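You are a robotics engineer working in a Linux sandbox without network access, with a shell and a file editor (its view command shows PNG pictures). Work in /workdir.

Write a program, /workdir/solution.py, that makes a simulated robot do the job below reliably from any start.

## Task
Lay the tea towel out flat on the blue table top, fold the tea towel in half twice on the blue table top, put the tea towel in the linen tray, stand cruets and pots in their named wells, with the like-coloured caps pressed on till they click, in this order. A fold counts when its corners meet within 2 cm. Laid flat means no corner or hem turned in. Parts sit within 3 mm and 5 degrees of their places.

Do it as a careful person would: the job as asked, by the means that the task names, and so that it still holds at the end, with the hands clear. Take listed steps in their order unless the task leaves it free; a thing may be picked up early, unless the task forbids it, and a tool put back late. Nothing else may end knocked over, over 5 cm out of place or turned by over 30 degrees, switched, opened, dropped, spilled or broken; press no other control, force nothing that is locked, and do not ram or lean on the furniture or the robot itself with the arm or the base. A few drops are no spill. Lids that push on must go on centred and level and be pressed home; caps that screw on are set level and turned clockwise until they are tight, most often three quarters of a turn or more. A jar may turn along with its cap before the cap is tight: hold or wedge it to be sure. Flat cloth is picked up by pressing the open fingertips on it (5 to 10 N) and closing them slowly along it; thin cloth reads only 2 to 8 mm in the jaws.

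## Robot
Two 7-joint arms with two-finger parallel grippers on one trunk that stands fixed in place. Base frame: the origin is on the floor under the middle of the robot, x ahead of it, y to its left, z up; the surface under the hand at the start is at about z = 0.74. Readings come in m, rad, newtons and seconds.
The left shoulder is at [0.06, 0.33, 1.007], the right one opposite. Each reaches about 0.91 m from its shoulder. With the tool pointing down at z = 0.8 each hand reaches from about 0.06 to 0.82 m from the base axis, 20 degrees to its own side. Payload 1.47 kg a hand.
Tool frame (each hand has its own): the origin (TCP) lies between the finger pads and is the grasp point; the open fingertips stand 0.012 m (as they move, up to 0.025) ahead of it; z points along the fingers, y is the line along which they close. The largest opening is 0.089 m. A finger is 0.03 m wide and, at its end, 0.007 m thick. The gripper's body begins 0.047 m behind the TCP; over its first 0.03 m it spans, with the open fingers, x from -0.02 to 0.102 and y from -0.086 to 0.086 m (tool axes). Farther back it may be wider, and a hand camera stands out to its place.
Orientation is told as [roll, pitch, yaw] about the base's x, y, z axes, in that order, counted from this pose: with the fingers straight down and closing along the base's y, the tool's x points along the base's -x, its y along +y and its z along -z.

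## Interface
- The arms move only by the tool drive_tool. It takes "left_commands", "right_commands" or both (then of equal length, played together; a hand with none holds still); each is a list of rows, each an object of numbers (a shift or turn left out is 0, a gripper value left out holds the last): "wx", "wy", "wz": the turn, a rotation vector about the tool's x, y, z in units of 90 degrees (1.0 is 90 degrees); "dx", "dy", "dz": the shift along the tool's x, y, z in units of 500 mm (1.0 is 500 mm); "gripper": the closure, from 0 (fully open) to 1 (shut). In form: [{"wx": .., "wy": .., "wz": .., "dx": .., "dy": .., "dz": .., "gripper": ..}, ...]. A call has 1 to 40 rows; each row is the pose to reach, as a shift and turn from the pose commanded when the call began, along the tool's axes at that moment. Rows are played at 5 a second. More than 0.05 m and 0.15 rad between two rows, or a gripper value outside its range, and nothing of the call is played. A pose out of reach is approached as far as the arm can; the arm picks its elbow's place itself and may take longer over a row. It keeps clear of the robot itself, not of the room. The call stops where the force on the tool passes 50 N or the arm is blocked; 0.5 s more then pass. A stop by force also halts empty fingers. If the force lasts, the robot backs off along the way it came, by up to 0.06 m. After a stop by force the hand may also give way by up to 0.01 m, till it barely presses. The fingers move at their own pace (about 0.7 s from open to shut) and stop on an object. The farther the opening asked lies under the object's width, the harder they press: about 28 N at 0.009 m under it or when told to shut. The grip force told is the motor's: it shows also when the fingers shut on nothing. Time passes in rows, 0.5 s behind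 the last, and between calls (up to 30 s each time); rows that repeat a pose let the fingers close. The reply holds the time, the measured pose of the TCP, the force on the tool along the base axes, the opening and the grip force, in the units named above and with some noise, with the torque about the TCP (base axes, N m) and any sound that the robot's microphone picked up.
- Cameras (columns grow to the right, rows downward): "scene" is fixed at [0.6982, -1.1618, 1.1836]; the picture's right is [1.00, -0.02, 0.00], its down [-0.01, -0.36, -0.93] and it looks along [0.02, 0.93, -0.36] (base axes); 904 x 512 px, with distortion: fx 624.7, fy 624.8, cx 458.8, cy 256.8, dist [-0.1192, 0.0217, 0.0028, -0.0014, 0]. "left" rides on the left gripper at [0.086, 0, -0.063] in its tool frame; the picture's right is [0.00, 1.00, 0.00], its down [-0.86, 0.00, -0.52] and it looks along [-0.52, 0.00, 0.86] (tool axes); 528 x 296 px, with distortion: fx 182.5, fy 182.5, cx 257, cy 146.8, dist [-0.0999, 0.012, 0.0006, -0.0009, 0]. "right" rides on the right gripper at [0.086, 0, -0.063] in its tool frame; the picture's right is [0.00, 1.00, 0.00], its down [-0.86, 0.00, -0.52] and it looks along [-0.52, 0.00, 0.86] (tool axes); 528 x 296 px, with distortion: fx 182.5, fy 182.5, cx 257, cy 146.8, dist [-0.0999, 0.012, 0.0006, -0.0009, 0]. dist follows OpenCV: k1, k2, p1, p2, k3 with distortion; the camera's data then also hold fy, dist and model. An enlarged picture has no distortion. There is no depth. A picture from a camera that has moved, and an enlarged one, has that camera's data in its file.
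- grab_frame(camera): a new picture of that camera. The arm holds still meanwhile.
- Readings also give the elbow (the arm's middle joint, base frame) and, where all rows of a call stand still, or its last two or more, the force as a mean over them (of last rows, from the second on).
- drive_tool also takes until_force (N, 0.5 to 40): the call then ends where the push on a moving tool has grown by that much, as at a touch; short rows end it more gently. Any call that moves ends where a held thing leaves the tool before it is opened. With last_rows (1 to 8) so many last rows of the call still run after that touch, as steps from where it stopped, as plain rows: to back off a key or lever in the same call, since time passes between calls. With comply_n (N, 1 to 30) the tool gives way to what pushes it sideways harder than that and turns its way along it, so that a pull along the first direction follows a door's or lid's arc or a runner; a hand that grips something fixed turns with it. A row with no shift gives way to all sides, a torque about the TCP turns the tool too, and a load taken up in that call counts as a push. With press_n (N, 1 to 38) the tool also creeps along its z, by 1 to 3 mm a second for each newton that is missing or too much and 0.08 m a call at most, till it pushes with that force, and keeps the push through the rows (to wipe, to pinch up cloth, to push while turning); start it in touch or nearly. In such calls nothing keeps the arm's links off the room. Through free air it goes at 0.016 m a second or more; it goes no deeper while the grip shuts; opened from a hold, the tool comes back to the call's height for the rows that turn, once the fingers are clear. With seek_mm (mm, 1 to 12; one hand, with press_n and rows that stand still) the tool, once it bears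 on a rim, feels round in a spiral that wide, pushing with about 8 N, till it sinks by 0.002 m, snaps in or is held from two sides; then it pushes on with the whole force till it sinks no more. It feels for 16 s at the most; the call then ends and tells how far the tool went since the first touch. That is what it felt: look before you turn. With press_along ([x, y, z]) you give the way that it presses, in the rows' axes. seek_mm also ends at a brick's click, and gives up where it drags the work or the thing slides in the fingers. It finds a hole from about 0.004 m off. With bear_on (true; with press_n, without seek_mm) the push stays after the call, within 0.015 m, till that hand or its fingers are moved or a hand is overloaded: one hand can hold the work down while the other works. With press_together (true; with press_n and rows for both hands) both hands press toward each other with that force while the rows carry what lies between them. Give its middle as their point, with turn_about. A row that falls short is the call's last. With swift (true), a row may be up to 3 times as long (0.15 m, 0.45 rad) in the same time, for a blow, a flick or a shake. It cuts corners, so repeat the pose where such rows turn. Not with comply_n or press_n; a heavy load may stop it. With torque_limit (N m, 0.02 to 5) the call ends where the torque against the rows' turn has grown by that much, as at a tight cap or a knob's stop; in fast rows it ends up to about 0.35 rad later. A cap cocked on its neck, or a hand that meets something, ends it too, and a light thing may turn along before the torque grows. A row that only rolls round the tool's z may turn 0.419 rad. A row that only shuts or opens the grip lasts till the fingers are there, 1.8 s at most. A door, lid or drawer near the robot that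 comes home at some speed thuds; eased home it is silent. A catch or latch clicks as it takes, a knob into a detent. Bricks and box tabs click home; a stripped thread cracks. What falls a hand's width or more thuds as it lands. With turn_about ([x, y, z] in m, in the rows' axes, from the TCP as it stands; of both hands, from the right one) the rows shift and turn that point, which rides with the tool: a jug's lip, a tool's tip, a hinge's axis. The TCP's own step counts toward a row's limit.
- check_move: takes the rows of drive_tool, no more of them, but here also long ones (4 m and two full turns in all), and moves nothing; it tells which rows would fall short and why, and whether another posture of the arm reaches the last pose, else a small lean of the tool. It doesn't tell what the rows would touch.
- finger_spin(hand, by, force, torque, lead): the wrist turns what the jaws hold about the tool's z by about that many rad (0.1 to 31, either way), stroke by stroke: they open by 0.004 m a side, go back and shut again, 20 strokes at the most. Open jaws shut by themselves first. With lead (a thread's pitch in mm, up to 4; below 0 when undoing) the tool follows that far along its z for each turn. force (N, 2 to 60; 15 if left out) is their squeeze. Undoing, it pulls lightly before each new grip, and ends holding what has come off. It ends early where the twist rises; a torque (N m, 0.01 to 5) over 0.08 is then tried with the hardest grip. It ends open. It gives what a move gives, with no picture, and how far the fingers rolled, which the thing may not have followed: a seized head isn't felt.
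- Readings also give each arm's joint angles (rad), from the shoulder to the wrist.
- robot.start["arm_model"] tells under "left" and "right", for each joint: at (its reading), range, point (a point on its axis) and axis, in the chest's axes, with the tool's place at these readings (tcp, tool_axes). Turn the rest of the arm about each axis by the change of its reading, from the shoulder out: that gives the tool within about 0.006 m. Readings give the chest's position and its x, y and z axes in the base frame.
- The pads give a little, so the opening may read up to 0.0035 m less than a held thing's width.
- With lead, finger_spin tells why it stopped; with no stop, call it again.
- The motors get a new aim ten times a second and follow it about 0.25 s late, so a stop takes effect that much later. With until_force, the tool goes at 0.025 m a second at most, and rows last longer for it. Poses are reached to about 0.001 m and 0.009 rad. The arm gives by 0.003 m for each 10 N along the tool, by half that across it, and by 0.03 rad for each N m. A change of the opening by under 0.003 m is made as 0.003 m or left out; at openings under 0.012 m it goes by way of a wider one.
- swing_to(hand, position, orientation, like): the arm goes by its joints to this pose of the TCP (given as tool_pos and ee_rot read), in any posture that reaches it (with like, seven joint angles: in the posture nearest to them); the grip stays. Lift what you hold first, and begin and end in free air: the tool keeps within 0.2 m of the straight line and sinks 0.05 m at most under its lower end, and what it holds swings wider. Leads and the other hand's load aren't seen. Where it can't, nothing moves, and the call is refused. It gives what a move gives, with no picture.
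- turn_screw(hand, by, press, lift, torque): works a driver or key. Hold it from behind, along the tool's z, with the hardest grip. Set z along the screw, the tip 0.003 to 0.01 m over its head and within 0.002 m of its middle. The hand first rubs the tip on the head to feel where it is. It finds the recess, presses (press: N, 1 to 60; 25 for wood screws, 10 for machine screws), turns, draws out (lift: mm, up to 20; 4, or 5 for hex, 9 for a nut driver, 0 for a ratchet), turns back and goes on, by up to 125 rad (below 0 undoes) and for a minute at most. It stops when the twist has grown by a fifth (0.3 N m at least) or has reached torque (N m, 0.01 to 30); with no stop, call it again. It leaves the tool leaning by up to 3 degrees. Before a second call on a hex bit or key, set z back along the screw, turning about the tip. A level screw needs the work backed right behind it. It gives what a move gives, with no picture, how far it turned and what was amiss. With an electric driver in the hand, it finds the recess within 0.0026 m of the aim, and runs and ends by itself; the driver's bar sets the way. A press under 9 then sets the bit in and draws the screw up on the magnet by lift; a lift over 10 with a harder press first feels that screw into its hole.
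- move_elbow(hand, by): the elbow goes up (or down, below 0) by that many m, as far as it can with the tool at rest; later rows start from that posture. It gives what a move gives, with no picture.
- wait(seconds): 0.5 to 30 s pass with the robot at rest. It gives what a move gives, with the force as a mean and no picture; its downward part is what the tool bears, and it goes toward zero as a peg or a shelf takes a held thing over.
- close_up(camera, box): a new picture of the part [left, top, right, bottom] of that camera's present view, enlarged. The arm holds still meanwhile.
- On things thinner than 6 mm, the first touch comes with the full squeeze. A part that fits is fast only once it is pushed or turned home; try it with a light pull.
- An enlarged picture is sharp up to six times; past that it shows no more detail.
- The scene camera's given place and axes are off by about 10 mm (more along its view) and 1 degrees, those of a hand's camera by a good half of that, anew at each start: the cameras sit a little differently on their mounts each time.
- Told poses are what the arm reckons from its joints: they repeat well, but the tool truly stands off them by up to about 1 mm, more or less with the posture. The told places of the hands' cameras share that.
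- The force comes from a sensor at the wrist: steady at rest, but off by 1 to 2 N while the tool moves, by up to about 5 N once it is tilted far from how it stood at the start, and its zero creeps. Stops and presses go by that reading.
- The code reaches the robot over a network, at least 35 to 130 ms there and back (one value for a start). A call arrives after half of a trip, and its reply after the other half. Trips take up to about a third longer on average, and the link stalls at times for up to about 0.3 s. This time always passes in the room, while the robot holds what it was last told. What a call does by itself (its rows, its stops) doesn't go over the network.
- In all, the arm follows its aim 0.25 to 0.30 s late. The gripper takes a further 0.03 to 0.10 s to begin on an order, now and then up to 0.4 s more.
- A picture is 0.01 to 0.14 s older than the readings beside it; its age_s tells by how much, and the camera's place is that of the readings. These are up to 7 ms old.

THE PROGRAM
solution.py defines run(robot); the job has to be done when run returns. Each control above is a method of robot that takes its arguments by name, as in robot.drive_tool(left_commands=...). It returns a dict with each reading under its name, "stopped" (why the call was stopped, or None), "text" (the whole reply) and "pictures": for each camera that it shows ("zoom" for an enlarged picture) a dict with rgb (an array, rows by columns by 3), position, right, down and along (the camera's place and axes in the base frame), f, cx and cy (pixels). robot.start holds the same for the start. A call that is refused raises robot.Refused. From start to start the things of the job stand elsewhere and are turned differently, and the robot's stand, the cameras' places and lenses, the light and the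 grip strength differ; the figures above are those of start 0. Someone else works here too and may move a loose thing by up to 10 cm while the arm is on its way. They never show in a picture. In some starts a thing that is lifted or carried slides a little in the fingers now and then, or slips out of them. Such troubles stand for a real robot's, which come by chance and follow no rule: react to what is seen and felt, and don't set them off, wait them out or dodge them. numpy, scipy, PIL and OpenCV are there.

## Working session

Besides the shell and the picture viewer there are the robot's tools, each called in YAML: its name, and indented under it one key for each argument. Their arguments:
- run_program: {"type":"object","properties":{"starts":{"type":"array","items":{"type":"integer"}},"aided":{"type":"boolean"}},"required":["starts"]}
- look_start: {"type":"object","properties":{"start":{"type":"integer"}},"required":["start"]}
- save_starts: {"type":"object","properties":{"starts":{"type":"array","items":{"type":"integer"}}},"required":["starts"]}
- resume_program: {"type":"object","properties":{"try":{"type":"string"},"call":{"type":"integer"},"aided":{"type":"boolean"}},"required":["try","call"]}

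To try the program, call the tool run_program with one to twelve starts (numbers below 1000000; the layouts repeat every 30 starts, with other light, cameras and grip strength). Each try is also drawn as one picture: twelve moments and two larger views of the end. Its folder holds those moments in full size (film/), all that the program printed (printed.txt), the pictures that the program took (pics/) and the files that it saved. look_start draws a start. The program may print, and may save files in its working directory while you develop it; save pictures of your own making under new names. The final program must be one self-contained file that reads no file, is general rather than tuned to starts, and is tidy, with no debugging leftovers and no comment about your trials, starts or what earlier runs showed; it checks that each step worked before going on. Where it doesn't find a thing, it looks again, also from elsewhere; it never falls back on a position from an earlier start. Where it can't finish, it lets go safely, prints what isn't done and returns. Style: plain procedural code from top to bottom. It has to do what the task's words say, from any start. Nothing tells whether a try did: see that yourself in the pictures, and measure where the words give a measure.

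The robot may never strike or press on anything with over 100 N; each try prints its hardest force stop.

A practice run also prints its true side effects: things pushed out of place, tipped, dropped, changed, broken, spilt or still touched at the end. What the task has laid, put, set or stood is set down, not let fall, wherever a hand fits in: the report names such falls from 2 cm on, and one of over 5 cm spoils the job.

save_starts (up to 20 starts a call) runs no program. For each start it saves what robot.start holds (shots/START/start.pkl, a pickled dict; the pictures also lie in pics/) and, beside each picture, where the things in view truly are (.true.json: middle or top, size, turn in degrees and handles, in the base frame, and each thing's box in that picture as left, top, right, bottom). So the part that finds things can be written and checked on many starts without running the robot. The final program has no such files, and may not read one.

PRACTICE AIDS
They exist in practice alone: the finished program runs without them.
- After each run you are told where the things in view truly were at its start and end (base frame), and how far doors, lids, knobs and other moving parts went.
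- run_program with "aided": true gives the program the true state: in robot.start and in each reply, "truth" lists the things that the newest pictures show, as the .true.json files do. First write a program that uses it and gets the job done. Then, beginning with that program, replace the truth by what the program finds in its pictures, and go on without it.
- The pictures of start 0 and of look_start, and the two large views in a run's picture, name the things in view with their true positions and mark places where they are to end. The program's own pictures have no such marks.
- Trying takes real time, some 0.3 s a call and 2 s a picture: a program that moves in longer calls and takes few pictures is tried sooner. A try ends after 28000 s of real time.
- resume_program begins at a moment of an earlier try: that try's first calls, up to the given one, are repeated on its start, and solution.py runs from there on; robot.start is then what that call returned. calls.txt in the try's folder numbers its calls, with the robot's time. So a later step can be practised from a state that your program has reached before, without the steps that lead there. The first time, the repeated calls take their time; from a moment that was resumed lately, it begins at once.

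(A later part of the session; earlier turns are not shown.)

```bash
cd /workdir; ls; ls src dev t; wc -l src/*; cat src/10_core.py
```

```text
build.py
dev
lay.png
lay.py
lg.py
lgc.sh
m0.png
m1.png
m2.png
mont.py
om.py
ortho.py
pics
pm.py
room.py
runs
shots
sl.py
sm.py
solution.py
src
start0
t
tab.py
v.png
zm.py
dev:
85_fold_old.py
90_exp_flat.py
90_exp_items.py
base.py
cl.py
e1.py
e2.py
e3.py
e4.py
e5.py
e6.py
sift_cal.py

src:
10_core.py
20_see.py
30_find.py
35_survey.py
40_cloth.py
50_items.py
80_dev.py
85_fold.py
90_exp.py
91_res.py
93_slip.py

t:
cal1.py
cal2.py
cal3.py
cal4.py
cal5.py
col1.py
fake.py
find1.py
find2.py
geo1.py
geo2.py
hang.py
hang2.py
hang3.py
ik.py
ld.py
mounts.pkl
plan1.py
room2.py
st1.py
  272 src/10_core.py
  103 src/20_see.py
  245 src/30_find.py
  100 src/35_survey.py
  262 src/40_cloth.py
  291 src/50_items.py
   57 src/80_dev.py
  110 src/85_fold.py
   34 src/90_exp.py
   28 src/91_res.py
   17 src/93_slip.py
 1519 total
"""Spread, fold and put away the tea towel, then fill the cruet stand and cap the cruets."""
import itertools
import math

import cv2
import numpy as np
from scipy import ndimage
from scipy.optimize import least_squares
from scipy.spatial.transform import Rotation

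HANDS = ("left", "right")
SIDE = {"left": 1, "right": -1}
OTHER = {"left": "right", "right": "left"}
SHOULDER = {"left": np.array([0.06, 0.33, 1.007]), "right": np.array([0.06, -0.33, 1.007])}
REST = {"left": [0.42, 0.3, 1.12], "right": [0.37, -0.52, 1.12]}
TOOL_DOWN = np.diag([-1.0, 1.0, -1.0])
CAMERA_IN_TOOL = np.array([0.086, 0.0, -0.063])
CAMERA_PITCH = 31.1
FINGERTIP = 0.025
FULL_GAP = 0.089
TABLE_Z = 0.74
SAFE_HEIGHT = 0.135

state = {}


class Trouble(Exception):
    """A step did not go as planned."""


class Slipped(Trouble):
    """What a hand held has left it."""


# ---------------------------------------------------------------- geometry

def unit(vector):
    return np.asarray(vector, float) / (np.linalg.norm(vector) + 1e-12)


def heading(degrees):
    return np.array([math.cos(math.radians(degrees)), math.sin(math.radians(degrees))])


def bearing(vector):
    return math.degrees(math.atan2(vector[1], vector[0]))


def wrap(degrees, period=360):
    return (degrees + period / 2) % period - period / 2


def above(point, height):
    """The point at this height over the table top."""
    return np.array([point[0], point[1], TABLE_Z + height])


def distance(a, b):
    return float(np.linalg.norm(np.asarray(a)[:2] - np.asarray(b)[:2]))


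def rectangle(centre, size, yaw):
    along, across = heading(yaw) * size[0] / 2, heading(yaw + 90) * size[1] / 2
    return np.array([centre[:2] + i * along + j * across for i, j in ((-1, 1), (-1, -1), (1, -1), (1, 1))])


def separation(first, second):
    """The gap between two convex outlines; below zero where they overlap."""
    gaps = []
    for one, two in ((first, second), (second, first)):
        for a, b in zip(one, np.roll(one, -1, axis=0)):
            if distance(a, b) > 1e-9:
                normal = unit([b[1] - a[1], a[0] - b[0]])
                normal *= np.sign(normal @ (a - one.mean(axis=0)))
                gaps.append(((two - a) @ normal).min())
    return max(gaps)


def lean(tilt, toward):
    """The turn that swings downward fingers by `tilt` toward an azimuth."""
    return Rotation.from_rotvec(np.append(heading(toward - 90), 0) * math.radians(tilt)).as_matrix()


def about_z(degrees):
    return Rotation.from_euler("z", degrees, degrees=True).as_matrix()


def attitude(azimuth, tilt=0.0):
    """Tool axes with the camera on the side `azimuth` and the fingers leaning that way by `tilt`."""
    return lean(tilt, azimuth) @ about_z(azimuth + 180) @ TOOL_DOWN


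def camera_side(axes):
    """The azimuth of the hand's camera once the lean is taken out."""
    return bearing(Rotation.align_vectors([[0, 0, -1.0]], [axes[:, 2]])[0].apply(axes[:, 0]))


def outward(hand, point):
    return bearing(np.asarray(point)[:2] - SHOULDER[hand][:2])


def wrist_offset(hand, pose):
    """From the shoulder to the wrist, for a pose of the tool."""
    along = pose[1][:, 2]
    offset = pose[0] - 0.247 * along - SHOULDER[hand]
    return offset - 0.076 * unit(offset - along * (offset @ along))


def too_far(hand, pose, limit=0.615):
    return np.linalg.norm(wrist_offset(hand, pose)) > limit


def too_near(hand, pose):
    offset = wrist_offset(hand, pose)
    return offset[:2] @ heading(outward(hand, pose[0])) < 0.19 - max(0.0, offset[2] - 0.15) / 2


def tip_pose(hand, tip, azimuth, tilt=0, level=False):
    """The pose with the shut fingertips at `tip`, leaning outward by `tilt` or as far as the reach asks.

    With `level` both fingertips stay equally high."""
    toward = outward(hand, tip)
    if level:
        toward = azimuth if abs(wrap(azimuth - toward)) <= 90 else azimuth + 180

    def leaning(angle):
        axes = lean(angle, toward) @ attitude(azimuth)
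        return np.asarray(tip) - FINGERTIP * axes[:, 2], axes

    def stretch(angle):
        return np.linalg.norm(wrist_offset(hand, leaning(angle)))

    while too_far(hand, leaning(tilt)) and tilt < 85 and stretch(tilt + 1) < stretch(tilt) - 0.0004:
        tilt += 1
    while too_near(hand, leaning(tilt)) and tilt > -25:
        tilt -= 1
    return leaning(tilt)


def raised(pose, height):
    return pose[0] + [0, 0, height], pose[1]


# ---------------------------------------------------------------- moving

def call(control, **arguments):
    """Use a control that moves or waits, and keep its readings."""
    state["reading"] = getattr(state["robot"], control)(**arguments)
    return state["reading"]


def pose_of(hand):
    reading = state["reading"]
    axes = Rotation.from_euler("xyz", reading[hand + "_ee_rot"]).as_matrix() @ TOOL_DOWN
    return np.array(reading[hand + "_tool_pos"], float), axes


def tip_of(hand):
    position, axes = pose_of(hand)
    return position + FINGERTIP * axes[:, 2]


def azimuth_of(hand):
    return camera_side(pose_of(hand)[1])


def gap_of(hand):
    return state["reading"][hand + "_finger_gap"]


def closure(gap):
    return float(np.clip(1 - gap / FULL_GAP, 0, 1))


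def row_to(origin, pose, gap=None):
    shift = origin[1].T @ (pose[0] - origin[0]) / 0.5
    turn = Rotation.from_matrix(origin[1].T @ pose[1]).as_rotvec() / (math.pi / 2)
    row = dict(zip(("dx", "dy", "dz", "wx", "wy", "wz"), map(float, np.append(shift, turn))))
    if gap is not None:
        row["gripper"] = closure(gap)
    return row


def between(a, b, share):
    """A pose on the way from one to another; the camera never swings round past the robot's side."""
    spin = camera_side(b[1]) - camera_side(a[1])
    turn = Rotation.from_matrix((about_z(spin) @ a[1]).T @ b[1]).as_rotvec()
    return a[0] + share * (b[0] - a[0]), about_z(share * spin) @ a[1] @ Rotation.from_rotvec(share * turn).as_matrix()


def rows_needed(a, b, step):
    turns = [between(a, b, share)[1] for share in np.linspace(0, 1, 4)]
    turn = 3 * max(Rotation.from_matrix(one.T @ two).magnitude() for one, two in zip(turns, turns[1:]))
    return max(np.linalg.norm(b[0] - a[0]) / step, turn / 0.135, 1e-6)


def play(rows, **options):
    """Play rows, given for each hand as a list of (pose, gap)."""
    return call("drive_tool", **{hand + "_commands": [row_to(pose_of(hand), *row) for row in hand_rows]
                                 for hand, hand_rows in rows.items()}, **options)


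def travel(ways, step=0.045, gap=None, **options):
    """Move smoothly through the poses that `ways` lists for each hand; true where a touch ended the move."""
    ways = {hand: [pose_of(hand)] + list(way) for hand, way in ways.items()}
    legs = max(len(way) for way in ways.values()) - 1
    ways = {hand: way + [way[-1]] * (legs + 1 - len(way)) for hand, way in ways.items()}
    marks = np.cumsum([0] + [max(rows_needed(way[i], way[i + 1], step) for way in ways.values()) for i in range(legs)])
    pace = np.concatenate([[0.5], np.ones(max(0, math.ceil(marks[-1] - 1.25))), [0.5, 0.25]])
    if marks[-1] < 0.5:
        pace = np.ones(1)
    stations = np.interp(np.cumsum(pace) / pace.sum() * marks[-1], marks, np.arange(legs + 1))
    for first in range(0, len(stations), 40):
        rows = {hand: [] for hand in ways}
        for station in stations[first:first + 40]:
            leg = min(int(station), legs - 1)
            for hand, way in ways.items():
                rows[hand].append((between(way[leg], way[leg + 1], station - leg), gap))
        stopped = play(rows, **options)["stopped"]
        if stopped and "until_force" in options and "as much as was asked" in stopped:
            return True
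        if stopped:
            raise (Slipped if "left the tool" in stopped else Trouble)(stopped)
        for hand in ways:
            if np.linalg.norm(pose_of(hand)[0] - rows[hand][-1][0][0]) > 0.012:
                raise Trouble(f"the {hand} hand did not get where it was sent")
    return False


def carry(routes, **options):
    """Lead the fingertips along straight legs; `routes` lists (tip, azimuth) for each hand."""
    routes = {hand: [(tip_of(hand), azimuth_of(hand))] + list(route) for hand, route in routes.items()}
    ways = {hand: [] for hand in routes}
    for leg in range(max(len(route) for route in routes.values()) - 1):
        ends = {hand: (route[min(leg, len(route) - 1)], route[min(leg + 1, len(route) - 1)])
                for hand, route in routes.items()}
        pieces = 1 + int(max(np.linalg.norm(b[0] - a[0]) / 0.12 + abs(b[1] - a[1]) / 90 for a, b in ends.values()))
        for share in np.arange(1, pieces + 1) / pieces:
            for hand, (a, b) in ends.items():
                ways[hand].append(tip_pose(hand, a[0] + share * (b[0] - a[0]), a[1] + share * (b[1] - a[1])))
    return travel(ways, **options)


def fly(poses, gap=None):
    """Take each hand to its pose, over the top of everything on the table."""
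    def high(pose):
        return raised(pose, max(0.0, TABLE_Z + SAFE_HEIGHT - pose[0][2] - FINGERTIP * pose[1][2, 2]))

    rise(poses, SAFE_HEIGHT)
    travel({hand: [high(pose), pose] for hand, pose in poses.items()}, gap=gap)


def set_gap(hands, gap):
    call("drive_tool", **{hand + "_commands": [{"gripper": closure(gap)}] for hand in hands})


def rise(hands, height):
    """Lift the hands straight up till their fingertips are at least this high."""
    ways = {hand: [raised(pose_of(hand), TABLE_Z + height - tip_of(hand)[2])]
            for hand in hands if tip_of(hand)[2] < TABLE_Z + height - 0.01}
    if ways:
        travel(ways)


def rest(hand):
    """Take an empty hand out of the way, with the arm in the posture that reaches all over the table."""
    if np.linalg.norm(pose_of(hand)[0] - REST[hand]) > 0.01:
        rise([hand], 0.2)
        call("swing_to", hand=hand, position=REST[hand], like=[0, -0.3, 0, 1.9, 0, 1.3, 0],
             orientation=Rotation.from_matrix(attitude(0, 5) @ TOOL_DOWN).as_euler("xyz").tolist())
```

```bash
cd /workdir; cat src/40_cloth.py; cat src/85_fold.py; cat src/91_res.py
```

```text
# ---------------------------------------------------------------- the towel: seeing it

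TOWEL_LENGTH, TOWEL_WIDTH = 0.48, 0.32
CLOTH_CELL = 0.0015


def bay(along, across, height=0.0):
    """A point of the place kept for the towel, counted from the middle of its near hem."""
    return spot(state["bay"], along, across, height)


def in_bay(points):
    return local(points, state["bay"])


def towel_outline(picture, centre, radius):
    """The outline of the red and cream cloth on the table, as points in their order round it."""
    colours, seen, grid = flatten(picture, tints(picture), centre, radius, CLOTH_CELL, 0.002)
    red, blue, light = np.moveaxis(colours, -1, 0)
    cloth = seen & (red - blue > 0.25) & (red > 0.1) & (blue < -0.1) & (blue > -0.36 - 0.1 * np.maximum(red - 0.5, 0))
    cloth &= (light > -0.75) | (red > 0.3)
    cloth &= on_table(grid, 0.002)
    checks = cloth & (red > 0.65)
    labels, count = ndimage.label(tidy(cloth, 2))
    shares = ndimage.sum(checks, labels, range(1, count + 1))
    if count == 0 or shares.max() < 100:
        raise Trouble("the towel is not in view")
    mask = (labels == 1 + np.argmax(shares)).astype(np.uint8)
    contour = max(cv2.findContours(mask, cv2.RETR_EXTERNAL, cv2.CHAIN_APPROX_NONE)[0], key=len)[:, 0]
    show(picture, centre, radius, contour)  #dev
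    return grid[contour[:, 1], contour[:, 0]]


def see_towel(hand, centre, radius, height, azimuth=None):
    fly({hand: view_pose(hand, centre, height, azimuth)})
    return towel_outline(enlargement(hand, ring(centre, radius)), centre, radius + 0.1)


def corner_toward(outline, direction):
    """The outline's farthest point in a direction, and the way from there into the cloth."""
    index = int(np.argmax(outline @ direction))
    tip = outline[index]
    arms = []
    for way in (1, -1):
        walk = np.roll(outline, -index, axis=0)[::way]
        arms.append(unit(walk[np.argmax(np.linalg.norm(walk - tip, axis=1) > 0.055)] - tip))
    return tip, unit(arms[0] + arms[1])


# ---------------------------------------------------------------- the towel: handling it

def holds_cloth(hand):
    return gap_of(hand) > 0.0009


def check_holds(*hands):
    for hand in hands:
        if not holds_cloth(hand):
            raise Trouble(f"the {hand} hand has lost the towel")


def jaw_azimuth(line, near):
    """The azimuth, nearest to `near`, at which the jaws close along a line."""
    return near + wrap(bearing(line) + 90 - near, 180)


def squeeze(hands, gap, lift=0.0):
    """Ask for an opening, in rows that stir the hand a little so that they do not wait for the fingers."""
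    play({hand: [(raised(pose_of(hand), lift + 0.0001 * (1 + i % 2)), gap if i or not lift else None) for i in range(4)]
          for hand in hands})


def close_firmly(hands, lift=0.0, force=15):
    """Close on cloth in stages till the grip is this strong, as the cloth gives way bit by bit."""
    for gap in (0.0042, 0.0004, 0.0):
        if hands:
            squeeze(hands, gap, lift)
        hands, lift = [hand for hand in hands if state["reading"][hand + "_grip_force"] < force], 0.0


def pinch(grasps, gap, tilt=0, force=5):
    """Gather the cloth between the fingertips; `grasps` gives each hand (middle, azimuth, drift while closing)."""
    poses = {hand: tip_pose(hand, above(middle, 0), azimuth, tilt, level=True) for hand, (middle, azimuth, _) in grasps.items()}
    poses = {hand: raised(pose, 0.015 * abs(pose[1][2, 0])) for hand, pose in poses.items()}
    travel({hand: [raised(pose, 0.07), raised(pose, 0.002)] for hand, pose in poses.items()}, gap=gap)
    shares = [0, 0, 0] + list(np.linspace(0, 1, 7)[1:]) + [1]
    rows = {}
    for hand, (_, _, drift) in grasps.items():
        position, axes = pose_of(hand)
        rows[hand] = [((position + share * np.append(drift, 0) + 0.0001 * (1 + i % 2) * axes[:, 0], axes),
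                       gap + share * (0.011 - gap)) for i, share in enumerate(shares)]
    play(rows, press_n=force, press_along=(-axes[2]).tolist())
    squeeze(list(grasps), 0.0042, 0.0035)
    set_gap(list(grasps), 0)
    return [hand for hand in grasps if not holds_cloth(hand)]


def let_go(hands, height=0.12):
    set_gap(hands, 0.05)
    rise(hands, height)


def pinch_tip(hand, centre, direction, near=0.0, size=(0.05, 0.028)):
    """Find the cloth's corner that points in a direction, and take hold of it."""
    for attempt in range(4):
        outline = see_towel(hand, centre, 0.22, 0.34)
        tip, inward = corner_toward(outline, direction)
        print("tip", tip, inward)  #dev
        middle = tip + (size[1] + 0.006 * attempt) * inward
        if not pinch({hand: (middle, jaw_azimuth(inward, near), np.zeros(2))}, size[0] + 0.008 * attempt):
            return
        let_go([hand])
        centre = tip
    raise Trouble("the towel's corner could not be pinched")


def pull_taut(longest):
    """Move the hands apart till the cloth between them pulls; gives its length."""
    line = unit(tip_of("left") - tip_of("right"))
    span = np.linalg.norm(tip_of("left") - tip_of("right"))
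    if span < longest:
        travel({hand: [(pose_of(hand)[0] + SIDE[hand] * line * (longest - span) / 2, pose_of(hand)[1])] for hand in HANDS},
               until_force=2.0)
    check_holds(*HANDS)
    span = np.linalg.norm(tip_of("left") - tip_of("right"))
    print("span", span)  #dev
    return span


def level_route(span, stations):
    """Routes for both hands, `span` apart across the bay, through stations (along, height)."""
    return {hand: [(bay(along, SIDE[hand] * span / 2, height), azimuth_of(hand)) for along, height in stations] for hand in HANDS}


def hook(hand):
    """Where the hand holds the towel up for the other one."""
    return np.array([0.52, 0.09 * SIDE[hand], 1.52])


def pointing(toward, tilt):
    """Tool axes with the fingers raised toward an azimuth and the camera underneath."""
    return lean(tilt, toward) @ attitude(toward + 180)


def side_view(hand, point, offset):
    """The pose from which the camera looks level at a point, from `offset` degrees off the arm's own direction."""
    toward = -90 * SIDE[hand]
    axes = pointing(toward + offset / 2, 90 - CAMERA_PITCH)
    return point - 0.28 * np.append(heading(toward + offset), 0) - axes @ CAMERA_IN_TOOL, axes


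def hanging_cloth(picture):
    """Where a level view shows the towel's stripes against the walls, and where their dark red crossings."""
    colours = log_colours(picture["rgb"])
    colours -= np.median(colours[90:190, 140:380].reshape(-1, 3), axis=0)
    red, blue = colours[..., 0], colours[..., 1]
    reddish = (red > 0.07) & (blue > -0.07 - 0.1 * red) & (blue < 0.2)
    stripes = tidy(reddish & (red + 0.7 * blue > 0.13), 1)
    labels, count = ndimage.label(cv2.dilate(stripes.astype(np.uint8), disc(5)))
    stripes &= ndimage.maximum(np.indices(labels.shape)[0], labels, range(count + 1))[labels] > 140
    stripes = ndimage.binary_dilation(stripes, iterations=14, mask=reddish & (red + 0.7 * blue > 0.08))
    return cv2.dilate(cv2.morphologyEx(stripes.astype(np.uint8), cv2.MORPH_CLOSE, disc(12)), disc(2)), stripes & (red > 0.55)


def lowest_point(pictures, plumb):
    """The lowest point near a plumb line that is cloth in all the pictures.

    A pale corner hardly shows against the wall, so it is taken to reach a little lower than its stripes."""
    steps = np.arange(-0.15, 0.151, 0.004)
    points = np.stack(np.meshgrid(plumb[0] + steps, plumb[1] + steps, np.arange(0.9, 1.36, 0.004)), axis=-1).reshape(-1, 3)
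    masks = [hanging_cloth(picture) for picture in pictures]
    for picture, (cloth, _) in zip(pictures, masks):
        pixels = np.round(project(picture, points)).astype(int)
        seen = np.all((pixels >= 0) & (pixels < cloth.shape[::-1]), axis=1)
        points = points[seen][cloth[pixels[seen, 1], pixels[seen, 0]] > 0]
    if len(points) < 50:
        raise Trouble("the hanging towel is not in view")
    low = np.sort(points[:, 2])[3]
    tip = np.append(np.median(points[points[:, 2] < low + 0.015, :2], axis=0), low)
    for picture, (_, crossings) in zip(pictures, masks):
        if np.any(np.linalg.norm(np.argwhere(crossings)[:, ::-1] - project(picture, tip), axis=1) < 6):
            return tip
    return tip - [0, 0, 0.016]


def find_lowest_corner(holder):
    """Look at the hanging towel from the side, lower it to a handy height and look again."""
    hand, plumb = OTHER[holder], hook(holder)

    def look(point, offsets):
        pictures = []
        for offset in offsets:
            travel({hand: [side_view(hand, point, offset)]})
            pictures.append(snapshot(hand))
        DEV.setdefault("shots", []).extend(dict(p, truth=DEV["truth"], plumb=plumb) for p in pictures)  #dev
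        return lowest_point(pictures, plumb)

    corner = look(np.append(plumb[:2], 1.14), (-25, 25))
    if corner[2] > 1.05:
        carry({holder: [(plumb - [0, 0, corner[2] - 1.02], azimuth_of(holder))]})
    corner = look(np.array([np.clip(corner[0], 0.47, 0.54), np.clip(corner[1], plumb[1] - 0.03, plumb[1] + 0.03), 1.035]), (28, 0, -28))
    true = min(next(t for t in DEV["truth"] if t["name"] == "tea towel")["own_corners"], key=lambda c: c[2])  #dev
    print("LOW", corner - true, "true", np.array(true) - plumb)  #dev
    return corner


def take_lowest_corner(holder):
    """Hang the towel from one hand and take its lowest corner with the other; gives the length between them."""
    taker = OTHER[holder]
    spin = {hand: 90 * SIDE[hand] for hand in HANDS}
    carry({holder: [(above(tip_of(holder), max(0.2, tip_of(holder)[2] - TABLE_Z)), azimuth_of(holder)), (hook(holder), spin[holder])],
           taker: [(np.array([0.45, 0.28 * SIDE[taker], 1.15]), spin[taker])]})
    check_holds(holder)
    corner = find_lowest_corner(holder)
    axes = pointing(-spin[taker], 85)
    grasp = corner + [0, 0, 0.016]
    travel({taker: [(grasp - 0.11 * axes[:, 2], axes), (grasp, axes)]}, gap=FULL_GAP)
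    squeeze([taker], 0.0042)
    set_gap([taker], 0)
    check_holds(*HANDS)
    length = np.linalg.norm(tip_of("left") - tip_of("right"))
    travel({hand: [tip_pose(hand, bay(0.15, SIDE[hand] * (length - 0.01) / 2, 0.45), spin[hand])] for hand in HANDS})
    return pull_taut(0.62)


def take_opposite_corners():
    pinch_tip("right", state["heap"].mean(axis=0), heading(-115))
    holder = "right"
    for turn in range(4):
        span = take_lowest_corner(holder)
        loose, holder = holder, OTHER[holder]
        if span > 0.51:
            return span, holder
        carry({holder: [(hook(holder), 90 * SIDE[holder])],
               loose: [(hook(holder) + [0, 0.45 * span * SIDE[loose], -0.7 * span], 90 * SIDE[loose])]})
        set_gap([loose], FULL_GAP)
    raise Trouble("the towel's opposite corners were not found")


def take_short_side(span, keeper):
    """From two opposite corners, lay the other two on the table and change one hand over to the keeper's neighbour."""
    changer, side, yaw = OTHER[keeper], SIDE[keeper], state["bay"][1]
    carry(level_route(span - 0.025, [(0.03, 0.33), (0.22, 0.14), (0.30, 0.11)]), step=0.03)
    carry({changer: [(bay(0.30, -0.12 * side, 0.04), azimuth_of(changer))]})
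    let_go([changer], 0.2)
    pinch_tip(changer, bay(0.14, 0.05 * side), heading(yaw + 145 * side), yaw - 20 * side, DEV["size"])
    carry({keeper: [(bay(0.25, 0.18 * side, 0.25), yaw + 45 * side), (bay(0.1, 0.11 * side, 0.52), yaw)],
           changer: [(bay(0.12, -0.02 * side, 0.25), azimuth_of(changer)), (bay(0.1, -0.11 * side, 0.52), yaw)]})


def lay_away():
    """Hang the towel before the table and draw it over the edge into the bay."""
    span = pull_taut(0.33) - 0.006
    origin, yaw = state["bay"]
    start = origin - heading(yaw) * (origin[0] - state["table"][0][0] + 0.06) / heading(yaw)[0]
    carry({hand: [(above(start + [0, SIDE[hand] * span / 2], height), yaw) for height in (0.52, 0.38)] for hand in HANDS})
    peek(start)  #dev
    carry(level_route(span, [(0.15, 0.22), (0.38, 0.06), (0.46, 0.012)]), step=0.03)
    check_holds(*HANDS)
    let_go(HANDS, 0.2)


def towel():
    return next(t for t in DEV["truth"] if t["name"] == "tea towel")


def true_corners():
    return np.array(towel()["own_corners"])[:, :2]


def zoom(at, w=70):
    pic = dict(DEV["scene"], hand="scene"); state["mount"]["scene"] = np.zeros(6)
    u = project(pic, np.asarray(at))
    x, y = int(np.clip(u[0] - w, 0, 903 - 2 * w)), int(np.clip(u[1] - w * 0.57, 0, 511 - w * 1.14))
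    state["robot"].close_up(camera="scene", box=[x, y, x + 2 * w, int(y + w * 1.14)])


def inspect(tag, centre, radius):
    yaw = state["bay"][1]
    rest("right"); fly({"left": view_pose("left", centre, 0.45, yaw + 70)})
    picture = enlargement("left", ring(centre, radius))
    DEV.setdefault("shots", []).append(dict(picture, truth=DEV["truth"], tag=tag, blue=state["blue"]["left"], bay=state["bay"], table=state["table"], mount=state["mount"]))
    pickle.dump(DEV["shots"], open("shots.pkl", "wb"))
    print("LOOK", tag, np.round(in_bay(true_corners()) * 1000).astype(int).tolist(), towel()["lies_open"])
    return towel_outline(picture, centre, radius)


def draw_out(hands, way, reach=0.03, gap=0.014):
    rows = {}
    for hand in hands:
        position, axes = pose_of(hand)
        rows[hand] = [((position, axes), gap)] * 2 + [((position + share * reach * np.append(way, 0), axes), gap) for share in (0.2, 0.4, 0.6, 0.8, 1)]
    play(rows)


def quad_of(outline):
    """Near left, near right, far right and far left corner of a roughly rectangular outline."""
    yaw = state["bay"][1] + wrap(cv2.minAreaRect(outline.astype(np.float32))[2] - state["bay"][1], 90)
    rough = [int(np.argmax(outline @ heading(yaw + angle))) for angle in (135, -135, -45, 45)]
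    lines = []
    for a, b in zip(rough, np.roll(rough, -1)):
        way = outline[b] - outline[a]
        share, off = (outline - outline[a]) @ way / (way @ way), (outline - outline[a]) @ unit([-way[1], way[0]])
        side = outline[(share > 0.05) & (share < 0.95) & (np.abs(off) < 0.04)]
        lines.append(cv2.fitLine(side.astype(np.float32), cv2.DIST_L1, 0, 1e-4, 1e-3).ravel())
    return np.array([one[2:] + one[:2] * np.linalg.solve(np.stack([one[:2], -two[:2]], axis=1), two[2:] - one[2:])[0]
                     for one, two in zip(np.roll(lines, 1, axis=0), lines)])


def fold_away(quad, drag, tilt=40, gap=0.04, inset=0.026, force=5):
    near = dict(zip(HANDS, quad[:2]))
    across = unit(near["left"] - near["right"])
    along = np.array([across[1], -across[0]])
    yaw, half = bearing(along), (distance(quad[0], quad[3]) + distance(quad[1], quad[2])) / 4
    grasps = {hand: (near[hand] - SIDE[hand] * across * inset + 0.02 * along, yaw, -SIDE[hand] * across * (gap / 2 - 0.002)) for hand in HANDS}
    fly({hand: tip_pose(hand, above(near[hand], 0.14), yaw, tilt) for hand in HANDS})
    if pinch(grasps, gap, tilt, force):
        raise Trouble("a near corner was missed")
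    zoom(tip_of("right"), 40)
    span = distance(tip_of("left"), tip_of("right"))
    hem = (quad[:2].mean(axis=0), yaw)
    crease = half
    stations = [(half * 0.5, half * 0.5, tilt), (half - 0.01, half - 0.02, 30)]
    if drag:
        crease = local(np.array([max(state["table"][0][0] + 0.04, 0.42), hem[0][1]]), hem)[0]
        stations = [(0.01, 0.1, tilt), (crease - 0.08, half - 0.02, 30), (crease + 0.01, half - 0.03, 30)]
    travel({hand: [tip_pose(hand, spot(hem, a, SIDE[hand] * span / 2, h), yaw, t, True) for a, h, t in stations] for hand in HANDS}, step=0.03)
    zoom(tip_of("right"), 60)
    far = {}
    for hand in HANDS:
        guess = spot(hem, crease + half, SIDE[hand] * distance(*quad[:2]) / 2)
        picture = enlargement(hand, ring(guess, 0.1))
        far[hand] = corner_toward(towel_outline(picture, guess, 0.09), heading(yaw + 45 * SIDE[hand]))[0]
    print("FAR", [np.round(in_bay(far[hand]) * 1000) for hand in HANDS])
    across = unit(far["left"] - far["right"])
    along = np.array([across[1], -across[0]])
    middle = (far["left"] + far["right"]) / 2
    travel({hand: [tip_pose(hand, above(middle + SIDE[hand] * across * span / 2 - back * along, h), bearing(along), t, True) for back, h, t in ((0.1, 0.095, 15), (0.036, 0.04, 0))] for hand in HANDS}, step=0.025)
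    zoom(tip_of("right"), 45)
    play({hand: [((pose_of(hand)[0] + share * np.append(SIDE[hand] * across * 0.012, 0.005), pose_of(hand)[1]), 0.06) for share in (0.01, 0.3, 0.7, 1)] for hand in HANDS})
    zoom(tip_of("right"), 45)
    rise(HANDS, 0.15)


def turn_packet(quad):
    centre, yaw = quad.mean(axis=0), bearing(quad[2:].mean(axis=0) - quad[:2].mean(axis=0))
    goal = np.array([max(state["table"][0][0] + 0.03, 0.4) + 0.16, centre[1] - 0.02])
    turn = state["bay"][1] - yaw - 90

    def poses(share, height=0.0):
        place = (centre + share * (goal - centre), yaw + share * turn)
        return {hand: tip_pose(hand, spot(place, -0.08 * SIDE[hand], 0.12 * SIDE[hand], height), place[1] + 45) for hand in HANDS}

    fly(poses(0, 0.03), gap=0.0)
    travel({hand: [pose] for hand, pose in poses(0, 0.006).items()})
    play({hand: [(poses(share, 0.006)[hand], None) for share in [0.001, 0.002, 0.003, 0.004] + list(np.linspace(0.02, 1, 26))] for hand in HANDS}, press_n=3)
    rise(HANDS, 0.12)


def put_in_tray(quad):
    yaw = bearing(quad[2:].mean(axis=0) - quad[:2].mean(axis=0))
    spine = (quad[:2].mean(axis=0), yaw)
    fly({"left": tip_pose("left", spot(spine, 0.03, 0, 0.1), yaw + 90)})
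    if pinch({"left": (spot(spine, 0.033, 0)[:2], yaw + 90, np.zeros(2))}, 0.055, 0, 9):
        raise Trouble("the packet was missed")
    zoom(tip_of("left"), 70)
    tray = state["tray"]
    carry({"left": [(spot(spine, 0.06, 0, 0.1), yaw + 90), (spot(spine, 0.1, 0, 0.22), yaw + 90), (spot(tray, 0, -0.13, 0.22), tray[1])]}, step=0.03)
    zoom(tip_of("left") - [0, 0, 0.07], 90)
    carry({"left": [(spot(tray, 0, -0.085, 0.16), tray[1]), (spot(tray, 0, 0.0, 0.09), tray[1]), (spot(tray, 0, 0.055, 0.018), tray[1])]}, step=0.02)
    zoom(tip_of("left"), 90)
    let_go(["left"], 0.15)
def resume7(robot):
    mount = np.array([-6, 2, -14, -5, -11, -7, 4, 1, 4, -9, 5, -15]).reshape(2, 6) / 1000
    state.update(robot=Spy(robot), reading=robot.start, mount=dict(zip(HANDS, mount)), things={}, heap=[], wells=None,
                 bay=(np.array([0.452, 0.0]), 0), table=(np.array([0.427, -0.496]), np.array([1.117, 0.594])), tray=(np.array([0.695, 0.412]), 6),
                 blue=dict(left=np.array([-0.137, 0.147, 4.463]), right=np.array([-0.088, 0.109, 4.336])))
    DEV["scene"] = dict(position=np.array([-0.0139, -0.8207, 1.2166]), right=np.array([0.7008, -0.7133, 0.]), down=np.array([-0.2418, -0.2375, -0.9408]), along=np.array([0.6711, 0.6593, -0.3389]), f=633.8, cx=458.8, cy=256.8, dist=[-0.1192, 0.0217, 0.0028, -0.0014])
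    DEV["cloth"] = DEV["joints"] = 1
    call("wait", seconds=0.5)
    state["lens"] = {hand: snapshot(hand) for hand in HANDS}


def run(robot):
    resume7(robot)
    try:
        quad = quad_of(inspect("flat", bay(0.27, 0.03), 0.33))
        print("QUAD", np.round(in_bay(quad) * 1000).tolist())
        fold_away(quad, True)
        quad = quad_of(inspect("half", bay(0.16, 0.03), 0.26))
        turn_packet(quad)
        quad = quad_of(inspect("turned", bay(0.17, 0.02), 0.26))
        fold_away(quad, False, inset=0.027, force=8)
        quad = quad_of(inspect("quarter", bay(0.25, 0.02), 0.2))
        put_in_tray(quad)
        fly({"left": view_pose("left", state["tray"][0] - [0, 0.08], 0.4, 0)})
        enlargement("left", ring(state["tray"][0], 0.22))
    except (Trouble, robot.Refused) as trouble:
        print("TROUBLE", trouble)
        zoom(bay(0.2, 0), 150)
```

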